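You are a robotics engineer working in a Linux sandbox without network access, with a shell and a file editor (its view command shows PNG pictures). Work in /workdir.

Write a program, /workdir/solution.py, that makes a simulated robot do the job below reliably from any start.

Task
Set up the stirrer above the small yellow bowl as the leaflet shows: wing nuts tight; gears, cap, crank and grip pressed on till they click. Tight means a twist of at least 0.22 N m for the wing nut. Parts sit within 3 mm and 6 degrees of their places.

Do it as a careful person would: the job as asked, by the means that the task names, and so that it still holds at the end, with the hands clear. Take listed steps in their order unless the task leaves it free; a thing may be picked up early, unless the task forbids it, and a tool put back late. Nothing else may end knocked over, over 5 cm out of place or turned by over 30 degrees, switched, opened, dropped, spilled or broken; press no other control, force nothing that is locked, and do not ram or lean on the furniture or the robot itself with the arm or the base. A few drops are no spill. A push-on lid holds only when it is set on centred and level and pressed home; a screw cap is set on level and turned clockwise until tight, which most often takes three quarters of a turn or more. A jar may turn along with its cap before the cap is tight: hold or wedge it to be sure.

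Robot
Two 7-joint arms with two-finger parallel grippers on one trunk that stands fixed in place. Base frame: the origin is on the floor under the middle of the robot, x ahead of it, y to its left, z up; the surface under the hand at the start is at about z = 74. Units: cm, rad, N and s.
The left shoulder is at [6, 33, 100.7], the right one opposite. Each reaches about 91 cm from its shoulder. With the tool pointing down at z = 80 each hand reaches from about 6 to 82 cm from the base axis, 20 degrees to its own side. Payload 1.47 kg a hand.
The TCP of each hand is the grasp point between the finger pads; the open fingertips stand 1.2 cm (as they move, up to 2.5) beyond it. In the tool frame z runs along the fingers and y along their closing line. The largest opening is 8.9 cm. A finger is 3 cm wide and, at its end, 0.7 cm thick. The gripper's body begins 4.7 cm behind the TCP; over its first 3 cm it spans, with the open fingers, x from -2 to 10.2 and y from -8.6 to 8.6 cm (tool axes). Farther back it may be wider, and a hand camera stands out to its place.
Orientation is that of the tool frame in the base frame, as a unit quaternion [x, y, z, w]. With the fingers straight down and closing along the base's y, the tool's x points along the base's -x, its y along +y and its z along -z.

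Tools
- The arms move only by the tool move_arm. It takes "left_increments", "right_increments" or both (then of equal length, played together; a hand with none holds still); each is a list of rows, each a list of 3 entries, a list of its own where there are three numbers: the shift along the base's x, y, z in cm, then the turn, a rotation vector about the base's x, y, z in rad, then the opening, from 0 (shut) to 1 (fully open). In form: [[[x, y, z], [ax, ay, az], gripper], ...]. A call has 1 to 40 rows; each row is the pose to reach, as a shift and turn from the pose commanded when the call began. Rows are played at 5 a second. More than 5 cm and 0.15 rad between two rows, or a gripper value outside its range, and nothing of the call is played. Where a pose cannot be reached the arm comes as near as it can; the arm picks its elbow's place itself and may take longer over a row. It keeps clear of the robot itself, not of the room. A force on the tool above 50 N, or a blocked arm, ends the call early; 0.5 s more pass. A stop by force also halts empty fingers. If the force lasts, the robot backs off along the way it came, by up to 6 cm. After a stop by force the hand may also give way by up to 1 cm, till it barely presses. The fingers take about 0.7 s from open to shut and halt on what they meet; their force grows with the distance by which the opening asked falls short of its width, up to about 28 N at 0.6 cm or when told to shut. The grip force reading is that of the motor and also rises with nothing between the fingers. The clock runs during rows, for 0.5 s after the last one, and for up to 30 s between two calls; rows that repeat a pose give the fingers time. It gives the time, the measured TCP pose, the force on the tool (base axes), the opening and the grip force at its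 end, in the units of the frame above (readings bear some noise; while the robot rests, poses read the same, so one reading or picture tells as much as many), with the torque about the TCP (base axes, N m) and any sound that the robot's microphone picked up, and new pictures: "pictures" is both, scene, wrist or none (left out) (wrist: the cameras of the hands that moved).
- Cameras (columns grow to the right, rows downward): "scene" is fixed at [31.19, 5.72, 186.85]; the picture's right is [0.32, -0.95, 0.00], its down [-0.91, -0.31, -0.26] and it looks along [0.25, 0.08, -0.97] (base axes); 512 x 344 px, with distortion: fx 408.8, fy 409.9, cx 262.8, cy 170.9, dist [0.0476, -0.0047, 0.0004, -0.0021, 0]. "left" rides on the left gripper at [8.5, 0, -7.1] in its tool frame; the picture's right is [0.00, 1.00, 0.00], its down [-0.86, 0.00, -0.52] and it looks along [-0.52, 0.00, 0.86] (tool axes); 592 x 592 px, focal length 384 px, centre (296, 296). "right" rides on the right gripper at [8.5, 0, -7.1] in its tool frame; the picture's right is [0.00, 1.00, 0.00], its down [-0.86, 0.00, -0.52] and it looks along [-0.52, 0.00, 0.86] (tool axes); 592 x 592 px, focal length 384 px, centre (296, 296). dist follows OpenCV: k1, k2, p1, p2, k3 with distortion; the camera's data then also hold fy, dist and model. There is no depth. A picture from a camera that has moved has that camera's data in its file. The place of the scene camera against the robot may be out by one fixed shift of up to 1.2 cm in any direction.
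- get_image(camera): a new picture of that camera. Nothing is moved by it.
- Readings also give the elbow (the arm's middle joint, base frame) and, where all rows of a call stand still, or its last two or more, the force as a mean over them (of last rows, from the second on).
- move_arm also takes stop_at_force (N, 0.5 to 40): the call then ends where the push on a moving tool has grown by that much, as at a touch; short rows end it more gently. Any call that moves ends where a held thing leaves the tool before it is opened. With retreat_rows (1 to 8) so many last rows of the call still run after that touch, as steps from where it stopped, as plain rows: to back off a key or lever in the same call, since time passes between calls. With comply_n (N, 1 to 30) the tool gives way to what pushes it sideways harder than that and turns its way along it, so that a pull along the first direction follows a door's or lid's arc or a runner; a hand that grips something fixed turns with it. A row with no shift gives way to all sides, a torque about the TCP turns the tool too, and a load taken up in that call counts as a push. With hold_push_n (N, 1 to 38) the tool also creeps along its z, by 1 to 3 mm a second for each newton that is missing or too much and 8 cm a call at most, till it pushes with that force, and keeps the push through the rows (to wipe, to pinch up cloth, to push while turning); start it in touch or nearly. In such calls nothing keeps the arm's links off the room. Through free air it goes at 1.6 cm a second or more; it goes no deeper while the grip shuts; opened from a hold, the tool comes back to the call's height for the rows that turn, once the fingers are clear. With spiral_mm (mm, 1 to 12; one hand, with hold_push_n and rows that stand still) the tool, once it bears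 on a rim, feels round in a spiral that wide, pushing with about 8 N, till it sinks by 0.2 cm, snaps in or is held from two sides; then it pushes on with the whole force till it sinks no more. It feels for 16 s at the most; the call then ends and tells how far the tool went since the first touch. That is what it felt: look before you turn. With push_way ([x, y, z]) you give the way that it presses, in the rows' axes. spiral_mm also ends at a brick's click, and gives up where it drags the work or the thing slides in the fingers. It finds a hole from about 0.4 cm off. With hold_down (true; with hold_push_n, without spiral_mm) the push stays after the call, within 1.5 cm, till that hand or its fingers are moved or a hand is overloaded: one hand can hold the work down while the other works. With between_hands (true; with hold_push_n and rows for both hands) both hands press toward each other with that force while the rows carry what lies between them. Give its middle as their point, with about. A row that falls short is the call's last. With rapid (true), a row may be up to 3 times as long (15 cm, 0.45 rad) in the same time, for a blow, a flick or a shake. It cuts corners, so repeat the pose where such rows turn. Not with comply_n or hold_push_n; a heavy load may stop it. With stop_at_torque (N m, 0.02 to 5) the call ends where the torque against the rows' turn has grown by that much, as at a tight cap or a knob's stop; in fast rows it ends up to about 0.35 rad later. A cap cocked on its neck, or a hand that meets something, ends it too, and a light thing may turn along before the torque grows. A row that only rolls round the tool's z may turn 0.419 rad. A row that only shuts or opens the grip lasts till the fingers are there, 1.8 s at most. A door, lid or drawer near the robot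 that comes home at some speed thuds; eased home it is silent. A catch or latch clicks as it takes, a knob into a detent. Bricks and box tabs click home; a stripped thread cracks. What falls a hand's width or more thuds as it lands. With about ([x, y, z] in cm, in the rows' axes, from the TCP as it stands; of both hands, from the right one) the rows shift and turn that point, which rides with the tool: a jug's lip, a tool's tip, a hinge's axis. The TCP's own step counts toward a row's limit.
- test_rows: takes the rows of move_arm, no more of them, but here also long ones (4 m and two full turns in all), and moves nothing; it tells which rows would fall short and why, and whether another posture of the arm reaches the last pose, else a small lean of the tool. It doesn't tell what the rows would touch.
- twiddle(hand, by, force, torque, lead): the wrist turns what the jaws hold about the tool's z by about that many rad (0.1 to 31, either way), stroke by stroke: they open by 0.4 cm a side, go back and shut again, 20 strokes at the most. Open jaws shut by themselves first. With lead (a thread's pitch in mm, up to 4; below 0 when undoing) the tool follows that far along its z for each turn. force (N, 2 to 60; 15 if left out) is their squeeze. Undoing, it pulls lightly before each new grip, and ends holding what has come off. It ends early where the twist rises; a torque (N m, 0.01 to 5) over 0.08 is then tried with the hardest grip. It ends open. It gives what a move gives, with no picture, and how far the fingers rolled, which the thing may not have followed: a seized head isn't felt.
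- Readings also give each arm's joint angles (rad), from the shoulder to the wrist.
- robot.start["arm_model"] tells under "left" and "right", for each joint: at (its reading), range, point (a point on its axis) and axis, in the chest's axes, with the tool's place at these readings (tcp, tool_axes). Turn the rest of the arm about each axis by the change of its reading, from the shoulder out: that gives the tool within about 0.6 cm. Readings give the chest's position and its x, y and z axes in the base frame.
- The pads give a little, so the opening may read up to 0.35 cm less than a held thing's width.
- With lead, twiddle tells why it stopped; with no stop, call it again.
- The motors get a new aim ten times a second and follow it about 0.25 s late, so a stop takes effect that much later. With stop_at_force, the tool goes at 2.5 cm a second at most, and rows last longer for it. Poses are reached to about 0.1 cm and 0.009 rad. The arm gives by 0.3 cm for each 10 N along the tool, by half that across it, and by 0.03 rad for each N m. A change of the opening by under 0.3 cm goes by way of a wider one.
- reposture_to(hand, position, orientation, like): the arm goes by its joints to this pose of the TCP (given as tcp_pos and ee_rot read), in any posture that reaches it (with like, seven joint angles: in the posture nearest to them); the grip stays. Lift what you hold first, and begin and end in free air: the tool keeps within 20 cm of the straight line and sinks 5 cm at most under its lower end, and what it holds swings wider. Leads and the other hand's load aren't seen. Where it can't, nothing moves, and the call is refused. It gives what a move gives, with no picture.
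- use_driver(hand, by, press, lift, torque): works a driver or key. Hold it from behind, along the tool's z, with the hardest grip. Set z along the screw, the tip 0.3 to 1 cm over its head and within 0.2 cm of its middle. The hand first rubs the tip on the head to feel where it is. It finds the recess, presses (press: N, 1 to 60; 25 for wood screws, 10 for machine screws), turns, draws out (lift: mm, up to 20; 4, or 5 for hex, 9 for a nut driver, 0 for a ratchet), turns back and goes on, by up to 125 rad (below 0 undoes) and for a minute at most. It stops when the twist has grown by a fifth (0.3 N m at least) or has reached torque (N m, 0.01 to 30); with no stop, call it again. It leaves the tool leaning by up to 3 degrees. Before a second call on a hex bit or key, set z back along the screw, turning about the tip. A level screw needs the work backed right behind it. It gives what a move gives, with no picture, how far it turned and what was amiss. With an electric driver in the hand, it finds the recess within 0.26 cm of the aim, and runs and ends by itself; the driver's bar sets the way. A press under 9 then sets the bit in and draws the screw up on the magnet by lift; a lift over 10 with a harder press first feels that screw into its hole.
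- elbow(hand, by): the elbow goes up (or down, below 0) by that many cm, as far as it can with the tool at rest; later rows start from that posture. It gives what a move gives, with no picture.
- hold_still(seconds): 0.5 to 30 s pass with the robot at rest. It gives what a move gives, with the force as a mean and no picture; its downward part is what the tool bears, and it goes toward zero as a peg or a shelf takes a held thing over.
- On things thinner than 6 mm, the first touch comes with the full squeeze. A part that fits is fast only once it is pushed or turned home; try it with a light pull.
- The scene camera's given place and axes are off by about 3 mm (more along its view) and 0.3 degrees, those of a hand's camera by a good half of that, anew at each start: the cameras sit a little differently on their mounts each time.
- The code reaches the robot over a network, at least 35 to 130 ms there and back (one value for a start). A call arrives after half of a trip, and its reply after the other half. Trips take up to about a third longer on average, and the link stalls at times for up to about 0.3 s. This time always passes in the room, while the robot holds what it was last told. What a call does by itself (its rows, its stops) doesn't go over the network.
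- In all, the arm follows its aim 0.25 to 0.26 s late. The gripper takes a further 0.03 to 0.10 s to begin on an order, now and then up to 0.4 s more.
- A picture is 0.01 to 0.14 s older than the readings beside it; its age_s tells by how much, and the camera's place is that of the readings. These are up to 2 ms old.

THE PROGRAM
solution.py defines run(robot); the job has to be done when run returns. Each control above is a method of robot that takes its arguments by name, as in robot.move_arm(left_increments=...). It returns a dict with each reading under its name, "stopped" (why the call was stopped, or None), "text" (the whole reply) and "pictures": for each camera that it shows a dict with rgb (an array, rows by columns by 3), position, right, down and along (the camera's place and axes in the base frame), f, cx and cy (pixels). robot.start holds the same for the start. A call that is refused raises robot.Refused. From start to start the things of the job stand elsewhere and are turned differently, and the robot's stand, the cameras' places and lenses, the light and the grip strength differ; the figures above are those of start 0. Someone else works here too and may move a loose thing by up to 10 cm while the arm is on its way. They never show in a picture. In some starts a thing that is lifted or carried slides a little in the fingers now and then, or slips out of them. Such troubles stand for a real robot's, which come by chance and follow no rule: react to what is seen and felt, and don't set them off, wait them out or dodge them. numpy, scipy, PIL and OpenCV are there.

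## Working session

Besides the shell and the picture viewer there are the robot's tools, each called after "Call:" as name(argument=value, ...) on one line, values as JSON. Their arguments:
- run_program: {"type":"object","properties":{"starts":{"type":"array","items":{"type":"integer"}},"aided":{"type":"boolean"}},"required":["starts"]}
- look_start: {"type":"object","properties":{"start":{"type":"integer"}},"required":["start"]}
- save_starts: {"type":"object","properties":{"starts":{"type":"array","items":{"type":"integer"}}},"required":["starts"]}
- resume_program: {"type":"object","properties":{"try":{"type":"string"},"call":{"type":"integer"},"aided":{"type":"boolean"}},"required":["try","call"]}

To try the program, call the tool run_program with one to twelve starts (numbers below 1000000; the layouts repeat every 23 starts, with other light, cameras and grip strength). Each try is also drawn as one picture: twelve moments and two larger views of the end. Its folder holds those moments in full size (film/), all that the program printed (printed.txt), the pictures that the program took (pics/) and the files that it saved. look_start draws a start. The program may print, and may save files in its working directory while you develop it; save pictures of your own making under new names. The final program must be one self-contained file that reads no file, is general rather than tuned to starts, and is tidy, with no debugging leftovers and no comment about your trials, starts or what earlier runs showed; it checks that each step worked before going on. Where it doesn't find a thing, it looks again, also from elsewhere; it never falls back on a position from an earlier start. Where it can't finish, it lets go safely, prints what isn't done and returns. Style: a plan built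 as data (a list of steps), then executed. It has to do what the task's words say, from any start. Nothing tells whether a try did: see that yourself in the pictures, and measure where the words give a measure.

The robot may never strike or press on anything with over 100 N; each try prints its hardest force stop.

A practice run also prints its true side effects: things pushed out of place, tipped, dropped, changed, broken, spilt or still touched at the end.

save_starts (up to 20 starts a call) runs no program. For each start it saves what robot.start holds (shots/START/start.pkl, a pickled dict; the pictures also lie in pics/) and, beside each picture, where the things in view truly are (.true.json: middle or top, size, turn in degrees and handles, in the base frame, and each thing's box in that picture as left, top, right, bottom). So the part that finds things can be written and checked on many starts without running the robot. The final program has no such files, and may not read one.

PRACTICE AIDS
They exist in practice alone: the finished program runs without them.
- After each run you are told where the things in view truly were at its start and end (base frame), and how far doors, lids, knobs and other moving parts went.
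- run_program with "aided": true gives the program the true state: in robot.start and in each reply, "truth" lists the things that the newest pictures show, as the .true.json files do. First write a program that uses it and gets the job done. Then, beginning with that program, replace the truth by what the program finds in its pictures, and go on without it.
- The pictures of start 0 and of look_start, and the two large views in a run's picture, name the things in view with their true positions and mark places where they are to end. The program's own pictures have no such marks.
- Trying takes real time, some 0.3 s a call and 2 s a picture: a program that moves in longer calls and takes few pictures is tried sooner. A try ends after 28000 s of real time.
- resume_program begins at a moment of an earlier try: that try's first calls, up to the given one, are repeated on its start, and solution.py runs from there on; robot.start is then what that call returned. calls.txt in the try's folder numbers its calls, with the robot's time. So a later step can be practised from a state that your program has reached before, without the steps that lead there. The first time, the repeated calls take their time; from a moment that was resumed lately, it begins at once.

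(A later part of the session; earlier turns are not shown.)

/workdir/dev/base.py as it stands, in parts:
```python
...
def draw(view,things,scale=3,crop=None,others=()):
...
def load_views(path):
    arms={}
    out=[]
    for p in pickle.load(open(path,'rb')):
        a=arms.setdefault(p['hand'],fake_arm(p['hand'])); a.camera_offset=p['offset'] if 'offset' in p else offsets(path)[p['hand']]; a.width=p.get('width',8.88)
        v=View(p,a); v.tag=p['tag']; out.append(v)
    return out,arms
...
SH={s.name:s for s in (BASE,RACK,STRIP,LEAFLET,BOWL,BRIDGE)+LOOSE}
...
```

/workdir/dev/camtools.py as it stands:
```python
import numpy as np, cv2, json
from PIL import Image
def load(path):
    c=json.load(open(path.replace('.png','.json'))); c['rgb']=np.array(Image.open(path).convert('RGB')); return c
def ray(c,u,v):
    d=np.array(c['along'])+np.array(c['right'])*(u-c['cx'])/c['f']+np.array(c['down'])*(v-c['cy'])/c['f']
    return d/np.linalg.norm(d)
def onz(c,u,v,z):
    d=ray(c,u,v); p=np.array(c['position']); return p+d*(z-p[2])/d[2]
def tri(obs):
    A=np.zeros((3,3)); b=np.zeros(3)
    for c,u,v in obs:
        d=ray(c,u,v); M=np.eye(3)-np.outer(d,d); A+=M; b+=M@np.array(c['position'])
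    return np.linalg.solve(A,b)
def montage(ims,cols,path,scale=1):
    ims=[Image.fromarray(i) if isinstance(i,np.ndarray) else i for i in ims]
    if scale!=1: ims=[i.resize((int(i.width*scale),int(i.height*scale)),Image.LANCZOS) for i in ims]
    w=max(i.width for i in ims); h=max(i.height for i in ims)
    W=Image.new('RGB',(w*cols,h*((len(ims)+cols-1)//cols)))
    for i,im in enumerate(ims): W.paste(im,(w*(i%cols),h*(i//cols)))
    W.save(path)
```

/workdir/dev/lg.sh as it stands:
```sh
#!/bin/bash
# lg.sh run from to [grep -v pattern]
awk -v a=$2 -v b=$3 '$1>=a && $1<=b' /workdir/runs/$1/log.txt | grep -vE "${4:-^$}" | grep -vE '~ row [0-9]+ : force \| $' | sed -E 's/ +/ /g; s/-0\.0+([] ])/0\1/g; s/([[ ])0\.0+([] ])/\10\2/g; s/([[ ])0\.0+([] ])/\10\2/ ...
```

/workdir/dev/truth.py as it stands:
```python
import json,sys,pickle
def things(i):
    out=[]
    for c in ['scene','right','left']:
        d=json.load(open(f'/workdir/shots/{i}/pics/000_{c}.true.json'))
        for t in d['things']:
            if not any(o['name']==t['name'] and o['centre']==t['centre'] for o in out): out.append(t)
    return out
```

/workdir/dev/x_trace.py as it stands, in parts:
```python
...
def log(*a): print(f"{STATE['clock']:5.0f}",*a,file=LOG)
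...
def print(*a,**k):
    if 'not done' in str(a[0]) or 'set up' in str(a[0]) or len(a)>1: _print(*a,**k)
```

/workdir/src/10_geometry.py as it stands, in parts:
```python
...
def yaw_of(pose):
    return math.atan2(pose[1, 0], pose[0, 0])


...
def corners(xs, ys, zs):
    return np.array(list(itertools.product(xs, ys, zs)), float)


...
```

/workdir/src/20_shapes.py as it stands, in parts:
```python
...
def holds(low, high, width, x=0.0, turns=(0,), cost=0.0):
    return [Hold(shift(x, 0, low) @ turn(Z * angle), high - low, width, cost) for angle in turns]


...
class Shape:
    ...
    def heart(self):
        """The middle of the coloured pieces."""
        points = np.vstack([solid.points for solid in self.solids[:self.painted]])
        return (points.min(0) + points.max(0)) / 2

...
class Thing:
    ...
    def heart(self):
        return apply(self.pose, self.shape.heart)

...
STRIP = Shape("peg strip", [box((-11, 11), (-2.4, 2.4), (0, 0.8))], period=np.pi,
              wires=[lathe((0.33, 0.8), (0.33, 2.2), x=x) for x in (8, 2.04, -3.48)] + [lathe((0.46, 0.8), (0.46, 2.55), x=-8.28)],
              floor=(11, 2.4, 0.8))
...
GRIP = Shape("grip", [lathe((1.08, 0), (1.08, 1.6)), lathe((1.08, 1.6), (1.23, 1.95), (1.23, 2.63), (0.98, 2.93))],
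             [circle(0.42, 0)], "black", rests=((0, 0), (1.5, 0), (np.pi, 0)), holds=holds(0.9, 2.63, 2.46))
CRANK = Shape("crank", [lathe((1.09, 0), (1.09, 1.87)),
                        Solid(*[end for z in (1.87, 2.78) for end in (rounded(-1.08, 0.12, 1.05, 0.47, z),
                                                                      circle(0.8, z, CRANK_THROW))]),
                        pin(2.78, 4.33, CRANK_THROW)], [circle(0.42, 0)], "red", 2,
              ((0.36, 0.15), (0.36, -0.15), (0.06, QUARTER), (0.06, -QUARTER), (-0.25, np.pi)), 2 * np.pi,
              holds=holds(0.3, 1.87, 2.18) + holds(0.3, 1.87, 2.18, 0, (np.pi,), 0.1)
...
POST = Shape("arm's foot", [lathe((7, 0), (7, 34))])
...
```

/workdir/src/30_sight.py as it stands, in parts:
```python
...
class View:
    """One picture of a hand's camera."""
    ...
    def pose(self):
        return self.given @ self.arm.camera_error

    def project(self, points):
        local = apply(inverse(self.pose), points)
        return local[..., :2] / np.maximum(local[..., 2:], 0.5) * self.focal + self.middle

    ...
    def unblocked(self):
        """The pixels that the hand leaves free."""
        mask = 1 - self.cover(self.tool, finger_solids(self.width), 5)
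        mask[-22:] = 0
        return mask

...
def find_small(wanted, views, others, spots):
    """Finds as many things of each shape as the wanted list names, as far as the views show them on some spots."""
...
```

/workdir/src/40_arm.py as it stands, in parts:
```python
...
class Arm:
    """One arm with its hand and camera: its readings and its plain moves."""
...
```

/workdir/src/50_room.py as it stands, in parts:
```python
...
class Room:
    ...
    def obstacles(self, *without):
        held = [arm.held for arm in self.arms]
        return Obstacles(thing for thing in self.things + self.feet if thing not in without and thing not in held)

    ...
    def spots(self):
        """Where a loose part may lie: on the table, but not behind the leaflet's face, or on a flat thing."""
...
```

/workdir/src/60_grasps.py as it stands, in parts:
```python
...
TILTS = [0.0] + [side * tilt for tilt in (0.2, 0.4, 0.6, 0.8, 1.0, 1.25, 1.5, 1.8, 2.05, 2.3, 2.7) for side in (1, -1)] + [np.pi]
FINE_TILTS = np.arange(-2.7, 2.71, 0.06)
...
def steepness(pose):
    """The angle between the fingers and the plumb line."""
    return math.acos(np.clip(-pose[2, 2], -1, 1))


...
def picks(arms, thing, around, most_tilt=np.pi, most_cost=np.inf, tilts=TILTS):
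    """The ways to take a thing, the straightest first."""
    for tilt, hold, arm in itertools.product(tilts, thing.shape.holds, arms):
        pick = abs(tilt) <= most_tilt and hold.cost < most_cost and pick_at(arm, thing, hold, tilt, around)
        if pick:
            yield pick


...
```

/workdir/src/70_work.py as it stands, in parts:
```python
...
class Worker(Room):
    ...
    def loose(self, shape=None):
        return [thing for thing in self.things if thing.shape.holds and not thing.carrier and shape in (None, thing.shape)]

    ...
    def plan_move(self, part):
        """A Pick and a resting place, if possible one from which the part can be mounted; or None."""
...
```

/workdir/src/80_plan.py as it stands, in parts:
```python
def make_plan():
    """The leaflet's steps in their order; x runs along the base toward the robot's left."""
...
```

View /workdir/runs/025_start94/film.png

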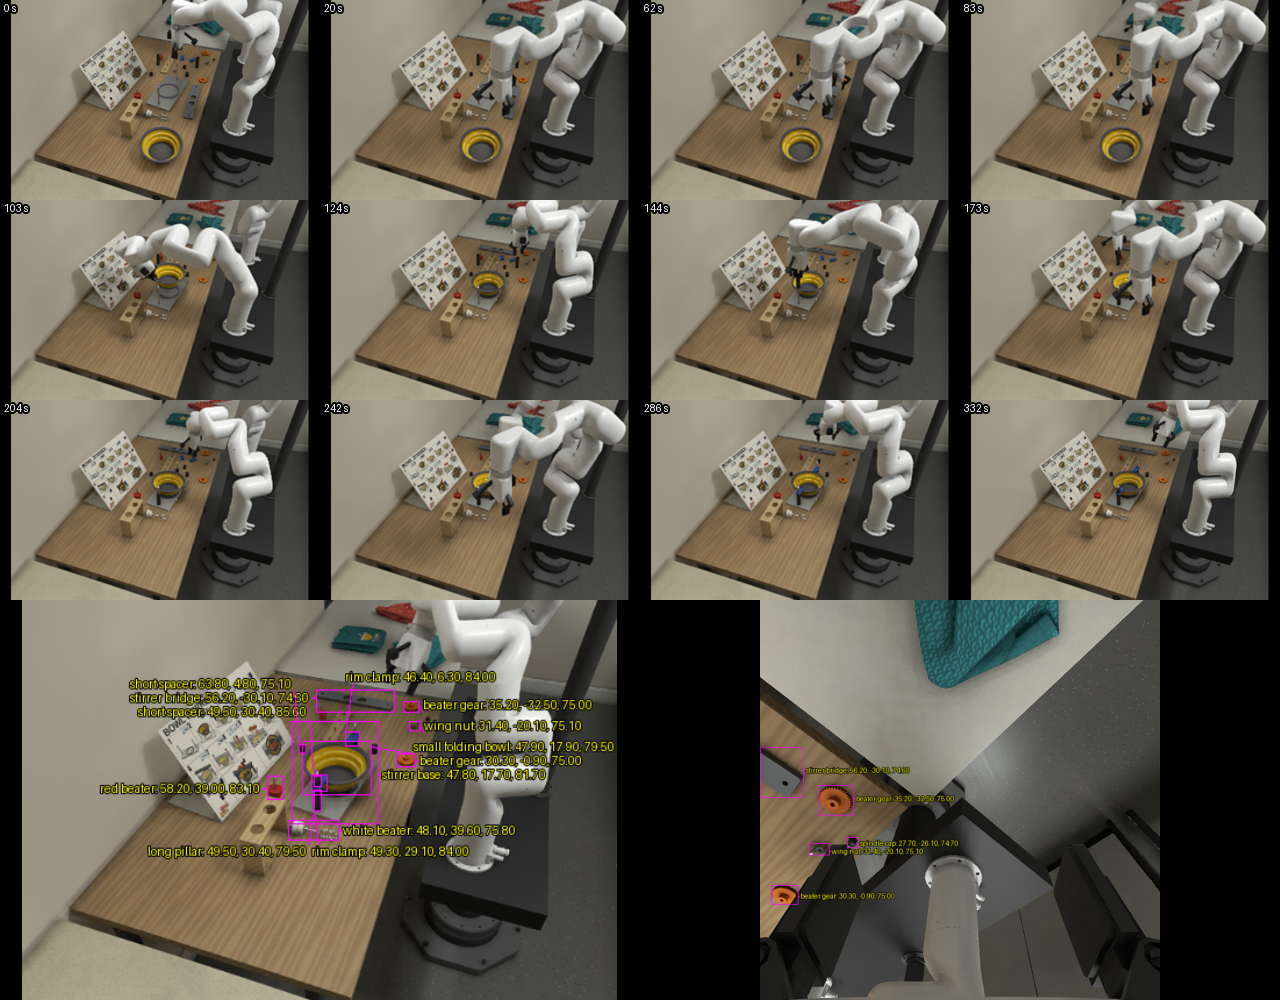

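```bash
cd /workdir; cat dev/base.py | head -70; cat dev/v_views.py; cat dev/t_det.py; ls runs/025_start94
```

```text
import sys,pickle,glob,types
sys.path.insert(0,'/workdir/dev')
for f in sorted(glob.glob('/workdir/src/*.py')): exec(compile(open(f).read(),f,'exec'))
from camtools import montage
np.set_printoptions(precision=3,suppress=True,linewidth=160)
def fake_arm(name='left'): return types.SimpleNamespace(name=name,width=8.88,camera_error=np.eye(4),tint=(0.2,-0.33),camera_offset=np.zeros(3))
def draw(view,things,scale=3,crop=None,others=()):
    im=cv2.resize(view.rgb.astype(np.uint8),None,fx=scale,fy=scale,interpolation=cv2.INTER_CUBIC)
    allp=[]
    for t in things:
        p,n=outline(t,view,others); uv=(view.project(p)+.5)*scale-.5; allp.append(uv)
        for u,v in uv: cv2.circle(im,(int(round(u)),int(round(v))),0 if scale<3 else 1,(0,255,0),-1)
    if crop:
        a=np.vstack(allp); c=((a.min(0)+a.max(0))/2).astype(int) if len(a) else np.array([296*scale]*2)
        im=cv2.copyMakeBorder(im,crop,crop,crop,crop,0)[c[1]+crop//2:c[1]+crop+crop//2,c[0]+crop//2:c[0]+crop+crop//2]
    return im[::-1,::-1]
def numfit(make,p0,sig,views,arm,cal=True,reaches=(6,6,4,4,3,3,2,2,2,1.5,1.5)):
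    """make(p)->things; numeric fit of params and camera."""
    p=np.array(p0,float); sig=np.array(sig,float); n=len(p)
    for reach in reaches:
        T=make(p); Ts=[make(p+1e-2*np.eye(n)[i]) for i in range(n)]
        H=np.diag(np.r_[1/sig**2,[1/.17**2]*3,[1/.003**2]*3]) ; g=np.zeros(n+6)
        ce=difference(arm.camera_error,np.eye(4)); g[:n]=-(p-p0)/sig**2; g[n:]=-np.diag(H)[n:]*ce
        if not cal: H[n:,n:]+=np.eye(6)*1e14
        tot=[]
        for v in views:
            for k,t in enumerate(T):
                O=T+getattr(v,'others',[]); P,N=outline(t,v,O)
                if len(P)<6: continue
                off,w,_,Jc=edge_equations(P,N,v,reach)
                V=apply(t.pose,np.vstack([s.src for s in t.shape.solids]+t.shape.rims)); uv=v.project(V)
                own=np.concatenate([[i]*len(s) for i,s in enumerate([s.src for s in t.shape.solids]+t.shape.rims)])
                d,idx=cKDTree(V).query(P,k=2); wt=d[:,::-1]/(d.sum(1,keepdims=True)+1e-9)
                J=np.zeros((len(P),n))
                for i in range(n):
                    t2=Ts[i][k]; dv=(v.project(apply(t2.pose,np.vstack([s.src for s in t2.shape.solids]+t2.shape.rims)))-uv)/1e-2
                    J[:,i]=((dv[idx]*wt[...,None]).sum(1)*N).sum(1)
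                J=np.c_[J,Jc]; H+=J.T@(J*w[:,None]); g+=J.T@(w*off); tot.append(np.c_[off,w])
        d=np.linalg.solve(H,g); p+=d[:n]; arm.camera_error=moved(arm.camera_error,d[n:])
    tot=np.vstack(tot); print('rms',np.sqrt((tot[:,0]**2*tot[:,1]).sum()/tot[:,1].sum()),'w',tot[:,1].mean(),'cam',difference(arm.camera_error,np.eye(4))*[1,1,1,57.3,57.3,57.3])
    return p,np.sqrt(np.diag(np.linalg.inv(H)))[:n]
_oi=Solid.__init__
def _ni(self,*g):
    _oi(self,*g); self.src=np.vstack(g)
Solid.__init__=_ni
import os,json,re
@functools.lru_cache(None)
def offsets(path):
    d=os.path.dirname(path)
    if os.path.exists(d+'/offsets.pkl'): return pickle.load(open(d+'/offsets.pkl','rb'))
    st=pickle.load(open('/workdir/shots/%s/start.pkl'%d.split('start')[1],'rb'))
    return {n:Arm(types.SimpleNamespace(start=st),n).camera_offset for n in('left','right')}
def load_views(path):
    arms={}
    out=[]
    for p in pickle.load(open(path,'rb')):
        a=arms.setdefault(p['hand'],fake_arm(p['hand'])); a.camera_offset=p['offset'] if 'offset' in p else offsets(path)[p['hand']]; a.width=p.get('width',8.88)
        v=View(p,a); v.tag=p['tag']; out.append(v)
    return out,arms
def ortho(view,z,x0,x1,y0,y1,s=8,grid=None):
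    Xg,Yg=np.meshgrid(np.arange(x1,x0,-1/s),np.arange(y1,y0,-1/s),indexing='ij')
    im=view.sample(view.rgb,view.project(np.stack([Xg,Yg,np.full_like(Xg,z)],-1))).clip(0,255).astype(np.uint8)
    if grid:
        for x in range(int(np.ceil(x0/grid))*grid,int(x1)+1,grid):
            r=int((x1-x)*s); cv2.line(im,(0,r),(8,r),(0,255,0)); cv2.putText(im,str(x),(10,r+4),0,.4,(0,255,0))
        for y in range(int(np.ceil(y0/grid))*grid,int(y1)+1,grid):
            c=int((y1-y)*s); cv2.line(im,(c,0),(c,8),(0,255,0)); cv2.putText(im,str(y),(c-8,20),0,.4,(0,255,0))
    return im
def survey(i): return load_views(sorted(glob.glob(f'/workdir/runs/0??_start{i}/views.pkl'))[0])
SH={s.name:s for s in (BASE,RACK,STRIP,LEAFLET,BOWL,BRIDGE)+LOOSE}
"""v_views.py scale file.pkl... : the raw views"""
exec(open('/workdir/dev/base.py').read())
sc=float(sys.argv[1]); ims=[]
for p in sys.argv[2:]:
    p,*ks=p.split(':')
    for k,v in enumerate(load_views('/workdir/runs/'+p)[0]):
        if ks and str(k) not in ks: continue
        im=cv2.resize(v.rgb.astype(np.uint8),None,fx=sc,fy=sc,interpolation=cv2.INTER_AREA); cv2.putText(im,f'{p[-12:]} {k}',(4,14),0,.45,(255,255,0)); ims.append(im)
montage(ims,max(1,min(len(ims),1600//ims[0].shape[1])),'/workdir/pics/a.png',1)
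exec(open('/workdir/dev/base.py').read())
from truth import things as truth
import time
NM={'stirrer base':BASE,'small folding bowl':BOWL,'stirrer bridge':BRIDGE,'long pillar':PILLAR,'short spacer':SPACER,'rim clamp':CLAMP,'wing nut':NUT,'beater gear':GEAR,'spindle cap':CAP,'red beater':RED,'white beater':WHITE,'stirrer crank':CRANK,'crank grip':GRIP}
def centre(t): P=t.shape.points; return apply(t.pose,(P.min(0)+P.max(0))/2)
def detect(i,V,A):
    robot=types.SimpleNamespace(start=pickle.load(open(f'/workdir/shots/{i}/start.pkl','rb')))
    w=Worker(robot,make_plan()); it=iter(V); w.look=lambda *a,**k:next(it,None)
    for a in w.arms: a.glide=lambda *a,**k:None
    w.arms=[A['left'],A['right']]
    for a in w.arms: a.glide=lambda *a,**k:None; a.pose=np.eye(4)
    w.survey(); return w
if __name__=='__main__':
  for i in map(int,sys.argv[1:]):
    V,A=survey(i); V=[v for v in V if v.tag=='s']; t0=time.time()
    T=detect(i,V,A).things; b=T[0].pose[:2,3]
    s=f'{i} {time.time()-t0:.0f}s n={len(T)} '+' '.join(f'{t.shape.name[:2]}{100*t.merit:.0f}'+(f'L{np.degrees(np.arccos(min(t.pose[2,2],1))):.0f}' if t.pose[2,2]<.8 else '') for t in T if t.shape in LOOSE and (t.merit<.55 or t.pose[2,2]<.8 and not(t.shape in(RED,WHITE) and abs(t.pose[2,2]-.08)<.01)))
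    E=[]
    for g in truth(i):
        if g['name'] not in NM: continue
        c=[centre(t)-g['centre'] for t in T if t.shape is NM[g['name']]]
        e=min(c,key=np.linalg.norm) if c else np.ones(3)*99
        if np.linalg.norm(e)>.27: s+=f' !{g["name"]}{e.round(2)}'
    print(s,flush=True)
    pickle.dump([(t.shape.name,t.pose) for t in T],open(f'/workdir/pics/det{i}.pkl','wb'))
calls.txt
cp00.pkl
cp01.pkl
cp02.pkl
cp03.pkl
cp04.pkl
cp05.pkl
cp06.pkl
film
film.png
log.txt
offsets.pkl
pics
printed.txt
search1.pkl
search2.pkl
shots.pkl
solution.py
v001.png
v002.png
v003.png
v004.png
v005.png
v006.png
v007.png
v008.png
v009.png
v010.png
v011.png
v012.png
v013.png
v014.png
v015.png
v016.png
v017.png
v018.png
v019.png
v020.png
v021.png
v022.png
v023.png
v024.png
v025.png
v026.png
v027.png
v028.png
views.pkl
```

```bash
cd /workdir; export OMP_NUM_THREADS=1 OPENBLAS_NUM_THREADS=1; cat > dev/v_wood.py <<'EOF'
exec(open('/workdir/dev/base.py').read())
ims=[]
V,A=load_views(f'/workdir/runs/{sys.argv[1]}/views.pkl')
for k,v in enumerate(V):
    c=v.colours; im=v.rgb.astype(np.uint8).copy()
    m=np.zeros_like(im)
    for n,col in dict(wood=(150,110,60),black=(90,0,160),grey=(0,255,255),white=(255,255,255),blue=(0,0,255),orange=(255,160,0),red=(255,0,0)).items(): m[c[n]>0]=col
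    logs=np.log(cv2.GaussianBlur(v.rgb,(0,0),.7)+4)
    print(k,v.arm.name,np.round(v.arm.tint,2),'wood share %.2f'%c['wood'].mean(), 'centre',np.round([np.median((logs[...,i]-logs[...,1])[200:400,200:400]) for i in (0,2)],2))
    ims.append(cv2.resize(np.vstack([im,m]),None,fx=.42,fy=.42,interpolation=cv2.INTER_AREA))
montage(ims,5,'/workdir/pics/a.png',1)
EOF
python dev/v_wood.py 025_start94
```

```text
0 left [ 0.2  -0.33] wood share 0.03 centre [-0.09  0.01]
1 left [ 0.2  -0.33] wood share 0.04 centre [-0.06 -0.05]
2 left [ 0.2  -0.33] wood share 0.03 centre [ 0.06 -0.21]
3 left [ 0.2  -0.33] wood share 0.05 centre [ 0.07 -0.23]
4 left [ 0.2  -0.33] wood share 0.02 centre [ 0.07 -0.26]
5 right [ 0.17 -0.29] wood share 0.39 centre [ 0.18 -0.3 ]
6 right [ 0.18 -0.3 ] wood share 0.53 centre [ 0.18 -0.28]
7 right [ 0.18 -0.3 ] wood share 0.53 centre [ 0.16 -0.27]
8 right [ 0.17 -0.3 ] wood share 0.42 centre [ 0.15 -0.26]
```

View /workdir/pics/a.png

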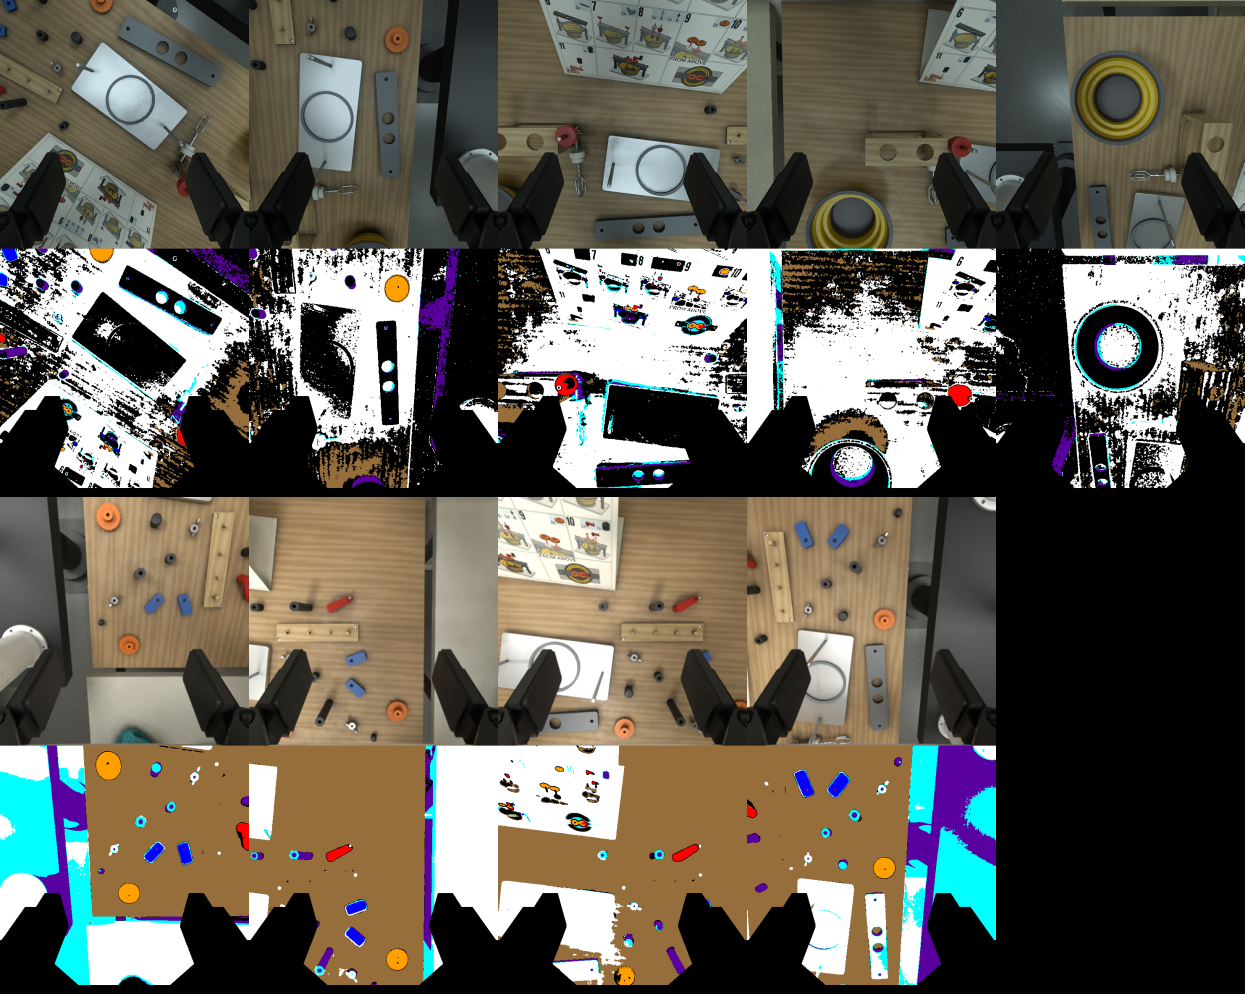

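```bash
cd /workdir; dev/lg.sh 025_start105 930 1100 'sunk|carrier|   T ' | head -30; echo; dev/lg.sh 025_start114 1120 1300 'sunk|carrier' | head -30; grep -h 'route' runs/025_start105/log.txt | cut -c1-110 | head -30
```

```text
933 hover cap d[-.03 .05 0][0 0 0] edge .77 col .84 #66
939 closed cap w 1.59 F[-.1 .1 .2]
939 anchor cap d[0 .04 0][0 0 0] edge .65 col .88 #67
945 held cap d[0 -.02 .01][0 0 0] edge .50 col .84 #68
945 stirrer .39 785 [-.01 -.01 -0. 0. ]
950 above cap d[-.02 .07 -.05][.1 -.3 .3] w 1.59 F[-.1 -.3 -.1]
966 ~ | heard: snap
966 pressed 10 cap d[-.28 -.06 0][0 .2 -.2] w 1.59 F[-.4 .8 8.6]
970 stirrer .41 743 [ .01 0. 0. -0. ]
970 mounted cap d[-.13 -.04 .12][.1 -.1 0] edge .75 col .48 #69
970 == cp15 call 527 crank
979 search 20 
979 !! there is no way to take the crank
985 search 20 
985 !! there is no way to take the crank
992 search 20 
992 !! there is no way to take the crank
999 search 20 
999 !! there is no way to take the crank
1006 search 20 
1006 !! there is no way to take the crank
1013 search 20 
1013 !! there is no way to take the crank
1021 search 20 
1021 !! there is no way to take the crank
1027 search 20 
1027 !! there is no way to take the crank
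1035 search 20 
1035 !! there is no way to take the crank
1043 search 20 

1120 ~ row 5 : force | heard: snap
1124 T red beater [59.9, 7.2, 84.9] -72.0 0
1124 stirrer .31 475 [-.01 .02 -0. -0. ]
1124 mounted crank d[.03 -.12 .03][.3 0 -.4] edge .78 col .76 #86
1124 == cp16 call 572 grip
1124 route .2 grip right True hold 0 cost .03 steep 0 open 4.5 at [48.1 -37.2 74.0]
1131 hover grip d[.03 -.04 0][0 0 0] edge .74 col .76 #87
1140 closed grip w 2.42 F[.1 .1 .2]
1140 anchor grip d[-.05 0 .01][0 0 0] edge .55 col .70 #88
1144 ~ row 11 : the held thing left the tool | heard: thud
1144 !! the grip slipped out
1150 search 20 
1162 search 20 
1162 !! there is no way to take the grip
1170 search 20 
1170 !! there is no way to take the grip
1178 search 20 
1178 !! there is no way to take the grip
1185 search 20 
1185 !! there is no way to take the grip
1195 search 20 
1195 !! there is no way to take the grip
1201 search 20 
1201 !! there is no way to take the grip
1208 search 20 
1208 !! there is no way to take the grip
1214 search 20 
1214 !! there is no way to take the grip
1224 search 20 
1224 !! there is no way to take the grip
   32    route bridge left direct=False hold 0 cost 0.14 steep 0.20 open 7.2 at [36.7 31.3 74.0]
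   94    route 3.0 bowl left direct=True hold 0 cost 1.53 steep 0.63 open 3.2 at [40.8 62.3 74.0]
  129    route 0.1 pillar left direct=True hold 0 cost 0.05 steep 0.00 open 4.2 at [42.5 0.4 74.0]
  164    route 0.1 pillar left direct=True hold 0 cost 0.05 steep 0.00 open 4.2 at [30.1 -6.2 74.0]
  206    route 0.3 rim clamp left direct=True hold 0 cost 0.21 steep 0.00 open 4.6 at [45.5 -10.3 74.0]
  262    route 0.3 rim clamp left direct=True hold 0 cost 0.20 steep 0.00 open 4.6 at [43.8 -21.8 74.0]
  302    route 0.1 spacer left direct=True hold 0 cost 0.05 steep 0.00 open 4.2 at [33.6 -13.1 74.0]
  338    route 0.2 spacer left direct=True hold 0 cost 0.16 steep 0.00 open 4.2 at [64.8 -4.6 74.0]
  388    route 0.3 bridge left direct=True hold 0 cost 0.11 steep 0.20 open 7.2 at [65.0 75.0 74.0]
  436    route 0.1 wing nut left direct=True hold 0 cost 0.03 steep 0.00 open 3.8 at [39.0 -5.0 74.0]
  599    route 0.5 wing nut right direct=True hold 0 cost 0.05 steep 0.00 open 3.8 at [71.1 -13.1 74.0]
  746    route white beater left direct=False hold 3 cost 1.06 steep 0.01 open 2.5 at [69.8 39.1 76.0]
  786    route 1.7 white beater left direct=True hold 0 cost 0.91 steep 0.69 open 2.8 at [35.5 -3.6 76.0]
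  821    route 3.2 red beater left direct=True hold 1 cost 1.12 steep 0.35 open 4.8 at [63.7 47.1 76.0]
  861    route 0.1 gear left direct=True hold 0 cost 0.04 steep 0.00 open 4.2 at [50.4 6.7 74.0]
  892    route 0.2 gear left direct=True hold 0 cost 0.17 steep 0.20 open 4.2 at [54.6 -22.1 74.0]
  925    route 0.4 cap left direct=True hold 0 cost 0.23 steep 0.40 open 3.6 at [51.5 12.8 74.0]
```

Call:
save_starts(starts=[200,201,202,203,204,205,206,207,208,209,210,211,212,213,214,215,216,217,218,219])

```text
shots/200: start.pkl, pics/000_scene.true.json, pics/000_right.true.json, pics/000_left.true.json
shots/201: start.pkl, pics/000_scene.true.json, pics/000_right.true.json, pics/000_left.true.json
shots/202: start.pkl, pics/000_scene.true.json, pics/000_right.true.json, pics/000_left.true.json
shots/203: start.pkl, pics/000_scene.true.json, pics/000_right.true.json, pics/000_left.true.json
shots/204: start.pkl, pics/000_scene.true.json, pics/000_right.true.json, pics/000_left.true.json
shots/205: start.pkl, pics/000_scene.true.json, pics/000_right.true.json, pics/000_left.true.json
shots/206: start.pkl, pics/000_scene.true.json, pics/000_right.true.json, pics/000_left.true.json
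shots/207: start.pkl, pics/000_scene.true.json, pics/000_right.true.json, pics/000_left.true.json
shots/208: start.pkl, pics/000_scene.true.json, pics/000_right.true.json, pics/000_left.true.json
shots/209: start.pkl, pics/000_scene.true.json, pics/000_right.true.json, pics/000_left.true.json
shots/210: start.pkl, pics/000_scene.true.json, pics/000_right.true.json, pics/000_left.true.json
shots/211: start.pkl, pics/000_scene.true.json, pics/000_right.true.json, pics/000_left.true.json
shots/212: start.pkl, pics/000_scene.true.json, pics/000_right.true.json, pics/000_left.true.json
shots/213: start.pkl, pics/000_scene.true.json, pics/000_right.true.json, pics/000_left.true.json
shots/214: start.pkl, pics/000_scene.true.json, pics/000_right.true.json, pics/000_left.true.json
shots/215: start.pkl, pics/000_scene.true.json, pics/000_right.true.json, pics/000_left.true.json
shots/216: start.pkl, pics/000_scene.true.json, pics/000_right.true.json, pics/000_left.true.json
shots/217: start.pkl, pics/000_scene.true.json, pics/000_right.true.json, pics/000_left.true.json
shots/218: start.pkl, pics/000_scene.true.json, pics/000_right.true.json, pics/000_left.true.json
shots/219: start.pkl, pics/000_scene.true.json, pics/000_right.true.json, pics/000_left.true.json
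```

```bash
cd /workdir; export OMP_NUM_THREADS=1 OPENBLAS_NUM_THREADS=1; ls dev/; cat > dev/cp.py <<'EOF'
exec(open('/workdir/dev/base.py').read())
import time
ALL=dict(SH); ALL[POST.name]=POST
def restore(run,k):
    class Loader(pickle.Unpickler):
        def persistent_load(s,p): return None if p[0]=='robot' else make_plan() if p[0]=='plan' else ALL[p[1]] if p[0]=='shape' else globals()[p[1]]
    w,_=Loader(open(f'/workdir/runs/{run}/cp{k:02d}.pkl','rb')).load(); w.trace=lambda *a,**k:None
    return w
def show(w):
    for t in w.things: print(' ',t.shape.name,t.heart.round(1),'z',t.pose[:3,2].round(2),'yaw %.0f'%np.degrees(yaw_of(t.pose)),'m %.2f'%t.merit,'on' if t.carrier else '')
EOF
cat > /tmp/t.py <<'EOF'
exec(open('/workdir/dev/cp.py').read())
w=restore('025_start105',15); 
for t in w.things:
    if not t.carrier: print(' ',t.shape.name,t.heart.round(1),t.pose[:3,3].round(1),'z',t.pose[:3,2].round(2),'yaw %.0f'%np.degrees(yaw_of(t.pose)),'m %.2f'%t.merit)
part=w.loose(CRANK)[0]; around=w.obstacles(part)
P=list(picks(w.arms,part,around)); print(len(P),[(p.arm.name[0],CRANK.holds.index(p.hold),round(p.cost,2),round(steepness(p.reach.pose),2)) for p in P])
t0=time.time(); m=w.plan_move(part); print(m and (m[0].cost,m[1].pose[:3,3]),time.time()-t0)
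EOF
python /tmp/t.py; python dev/v_views.py 0.6 025_start105/search1.pkl 025_start114/search4.pkl 025_start114/search5.pkl; ls runs/025_start114 | grep search
```

```text
all.py
base.py
build.sh
camtools.py
col.py
crop.py
ed.py
final.py
kin.py
lg.sh
lib0.py
lib1.py
load.py
m1.py
m10.py
m11.py
m12.py
m1b.py
m2.py
m3.py
m4.py
m5.py
m6.py
m7.py
m8.py
m9.py
map.py
ortho.py
pos.pkl
rests.py
show.py
sum.sh
t_bias.py
t_brute.py
t_det.py
t_det2.py
t_grp.py
t_held.py
t_lift.py
t_loc.py
t_pin.py
t_pin2.py
t_plan.py
t_slide.py
t_tab.py
tl.sh
truth.py
v1.py
v2.py
v3.py
v4.py
v_det.py
v_map.py
v_multi.py
v_views.py
v_wood.py
x_1.py
x_probe.py
x_survey.py
x_trace.py
  base [52.9 30.3 81.7] [52.9 30.3 74. ] z [-0. -0.  1.] yaw 86 m 0.00
  leaflet [81.1 28.9 87.4] [71.7 29.4 74. ] z [-0.01  0.    1.  ] yaw -3 m 0.00
  rack [57.  59.  80.2] [57.  58.9 74. ] z [0. 0. 1.] yaw 90 m 0.00
  peg strip [57.  -1.1 74.4] [57.  -1.1 74. ] z [ 0. -0.  1.] yaw 90 m 0.00
  crank [70.9  2.6 74.9] [70.2 -0.  74.4] z [0.21 0.32 0.93] yaw 80 m 0.75
  grip [32.2 11.1 75.5] [32.2 11.1 74. ] z [0. 0. 1.] yaw -1 m 0.67
9 [('r', 0, np.float64(0.42), 0.46), ('r', 1, np.float64(0.47), 0.46), ('r', 0, np.float64(0.64), 0.65), ('r', 6, np.float64(3.19), 0.65), ('r', 1, np.float64(0.71), 0.65), ('r', 7, np.float64(3.16), 0.65), ('r', 1, np.float64(1.17), 0.89), ('r', 7, np.float64(3.55), 0.89), ('r', 1, np.float64(1.76), 1.14)]
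None 0.799875020980835
search1.pkl
search10.pkl
search11.pkl
search12.pkl
search13.pkl
search14.pkl
search15.pkl
search16.pkl
search17.pkl
search18.pkl
search19.pkl
search2.pkl
search20.pkl
search21.pkl
search3.pkl
search4.pkl
search5.pkl
search6.pkl
search7.pkl
search8.pkl
search9.pkl
```

View /workdir/pics/a.png

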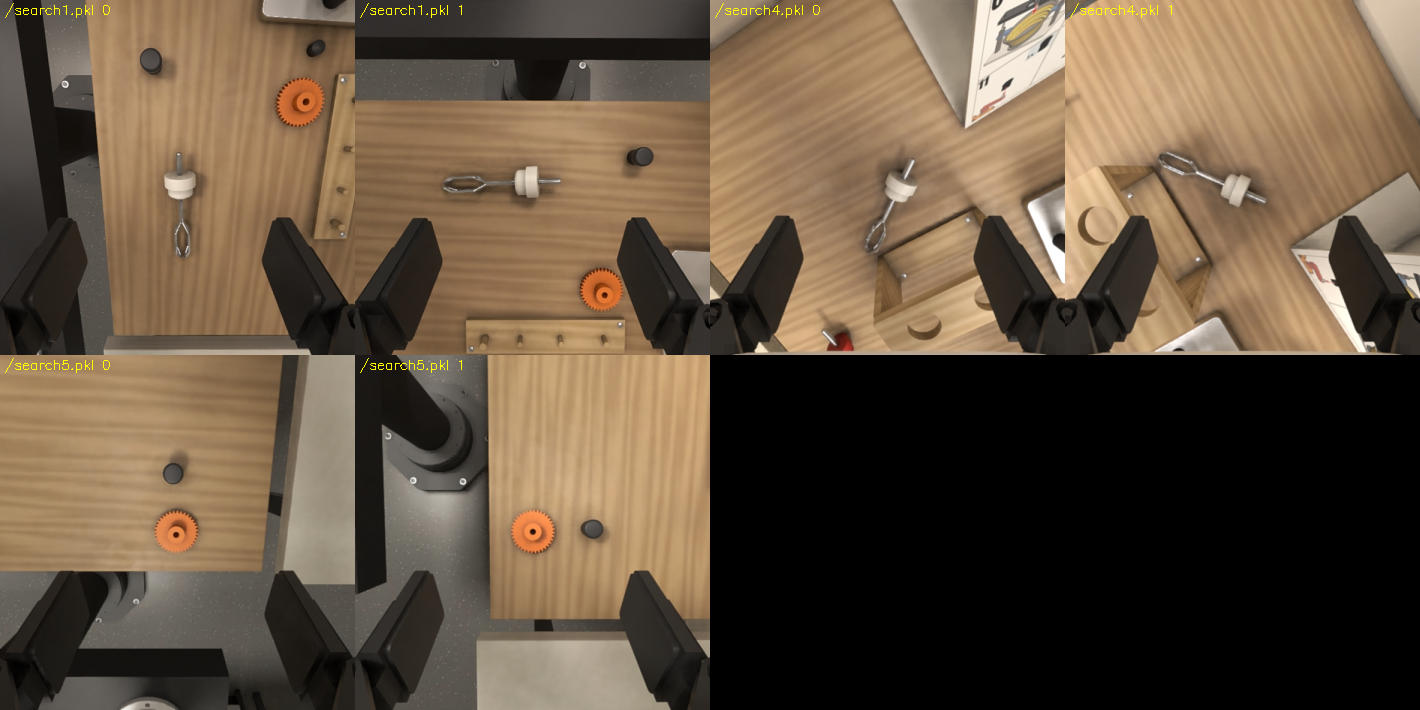

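```bash
cd /workdir; export OMP_NUM_THREADS=1 OPENBLAS_NUM_THREADS=1; cat > /tmp/t.py <<'EOF'
exec(open('/workdir/dev/cp.py').read())
w=restore('025_start114',16); w.things.remove(w.loose(GRIP)[0])
V,A=load_views('/workdir/runs/025_start114/search8.pkl')
for v in V: v.arm.camera_error=getattr(w,v.arm.name).camera_error
F=find_small([GRIP],V,w.things,w.spots()); 
for t in F+[t for t in w.things if t.shape is STRIP]: print(t.shape.name,t.heart.round(2),t.pose[:3,2].round(2),t.merit,np.degrees(yaw_of(t.pose)))
w.things+=F; part=F[0]; around=w.obstacles(part)
for tl in TILTS,FINE_TILTS:
    P=list(picks(w.arms,part,around,tilts=tl)); print(len(P),[(p.arm.name[0],round(float(p.cost),2),round(steepness(p.reach.pose),2)) for p in P][:12])
montage([draw(v,F,4,500) for v in V],2,'/workdir/pics/a.png',1)
EOF
python /tmp/t.py
```

```text
grip [ 63.68 -24.74  75.2 ] [0.98 0.18 0.07] 0.6514091127447823 10.452734902818815
peg strip [ 66.95 -21.    74.39] [ 0. -0.  1.] 0.0 89.93417582700557
0 []
0 []
```

View /workdir/pics/a.png

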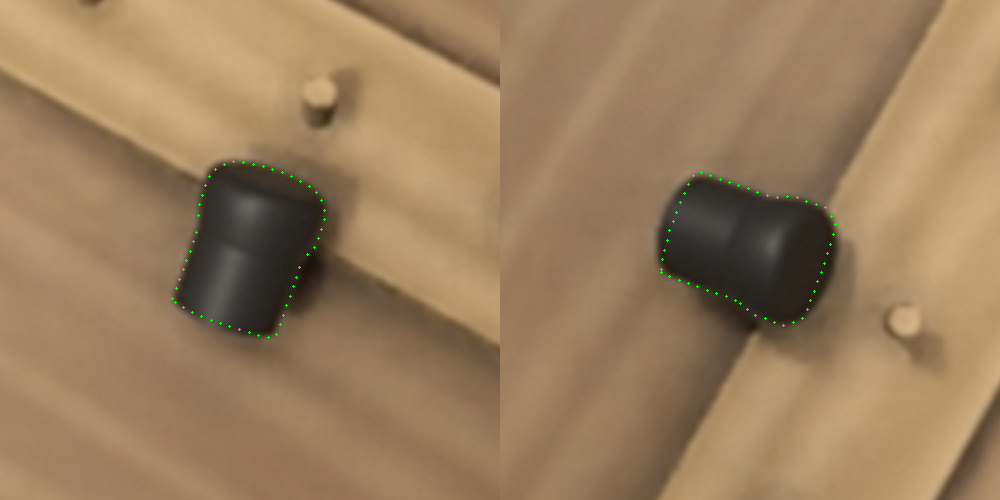

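```bash
cd /workdir; export OMP_NUM_THREADS=1 OPENBLAS_NUM_THREADS=1; cat > dev/t_cast.py <<'EOF'
exec(open('/workdir/dev/base.py').read())
R=[]
for d in sorted(glob.glob('/workdir/shots/*/start.pkl'),key=lambda p:int(p.split('/')[-2])):
    i=int(d.split('/')[-2]); st=pickle.load(open(d,'rb')); T=dict((n,p) for n,p in pickle.load(open(f'/workdir/pics/det{i%23}.pkl','rb')))
    for name in 'left','right':
        a=Arm(types.SimpleNamespace(start=st),name); v=View(st['pictures'][name],a)
        pts=corners(np.arange(-16,10,.5),np.r_[-42:-17:.5,17:42:.5],(0,))+T['base'][:3,3]
        px=v.project(pts); ok=((px>0)&(px<591)).all(1); px=px[ok].astype(int); px=px[v.unblocked[px[:,1],px[:,0]]>0]
        if len(px)<300: continue
        logs=np.log(cv2.GaussianBlur(v.rgb,(0,0),.7)+4)[px[:,1],px[:,0]]
        noise=np.median(np.abs(v.rgb-cv2.GaussianBlur(v.rgb,(0,0),1))[px[:,1],px[:,0]])
        R.append((i,name=='left',np.median(logs[:,0]-logs[:,1]),np.median(logs[:,2]-logs[:,1]),np.exp(np.median(logs[:,1])),noise))
R=np.array(R); print(len(R)); 
for k,n in (2,'red'),(3,'blue'),(4,'light'),(5,'noise'):
    o=np.argsort(R[:,k]); print(n,np.percentile(R[:,k],[0,5,25,50,75,95,100]).round(2),'low',R[o[:4],:2].astype(int).tolist(),'high',R[o[-4:],:2].astype(int).tolist())
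EOF
python dev/t_cast.py
```

```text
92
red [0.11 0.16 0.2  0.21 0.24 0.27 0.31] low [[25, 0], [214, 0], [209, 0], [208, 1]] high [[200, 1], [202, 0], [10, 1], [15, 1]]
blue [-0.43 -0.4  -0.37 -0.33 -0.32 -0.27 -0.25] low [[19, 1], [200, 1], [201, 0], [202, 0]] high [[25, 0], [210, 1], [209, 0], [214, 0]]
light [ 79.1   93.59 108.99 118.38 132.37 154.34 163.32] low [[25, 1], [209, 1], [13, 1], [203, 1]] high [[6, 0], [1, 0], [216, 1], [214, 0]]
noise [0.5  0.58 0.65 0.7  0.79 0.99 1.12] low [[5, 1], [214, 1], [10, 0], [25, 1]] high [[1, 1], [1, 0], [0, 0], [207, 0]]
```

Call:
save_starts(starts=[220,221,222,223,224,225,226,227,228,229,230,231,232,233,234,235,236,237,238,239])

```text
shots/220: start.pkl, pics/000_scene.true.json, pics/000_right.true.json, pics/000_left.true.json
shots/221: start.pkl, pics/000_scene.true.json, pics/000_right.true.json, pics/000_left.true.json
shots/222: start.pkl, pics/000_scene.true.json, pics/000_right.true.json, pics/000_left.true.json
shots/223: start.pkl, pics/000_scene.true.json, pics/000_right.true.json, pics/000_left.true.json
shots/224: start.pkl, pics/000_scene.true.json, pics/000_right.true.json, pics/000_left.true.json
shots/225: start.pkl, pics/000_scene.true.json, pics/000_right.true.json, pics/000_left.true.json
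shots/226: start.pkl, pics/000_scene.true.json, pics/000_right.true.json, pics/000_left.true.json
shots/227: start.pkl, pics/000_scene.true.json, pics/000_right.true.json, pics/000_left.true.json
shots/228: start.pkl, pics/000_scene.true.json, pics/000_right.true.json, pics/000_left.true.json
shots/229: start.pkl, pics/000_scene.true.json, pics/000_right.true.json, pics/000_left.true.json
shots/230: start.pkl, pics/000_scene.true.json, pics/000_right.true.json, pics/000_left.true.json
shots/231: start.pkl, pics/000_scene.true.json, pics/000_right.true.json, pics/000_left.true.json
shots/232: start.pkl, pics/000_scene.true.json, pics/000_right.true.json, pics/000_left.true.json
shots/233: start.pkl, pics/000_scene.true.json, pics/000_right.true.json, pics/000_left.true.json
shots/234: start.pkl, pics/000_scene.true.json, pics/000_right.true.json, pics/000_left.true.json
shots/235: start.pkl, pics/000_scene.true.json, pics/000_right.true.json, pics/000_left.true.json
shots/236: start.pkl, pics/000_scene.true.json, pics/000_right.true.json, pics/000_left.true.json
shots/237: start.pkl, pics/000_scene.true.json, pics/000_right.true.json, pics/000_left.true.json
shots/238: start.pkl, pics/000_scene.true.json, pics/000_right.true.json, pics/000_left.true.json
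shots/239: start.pkl, pics/000_scene.true.json, pics/000_right.true.json, pics/000_left.true.json
```

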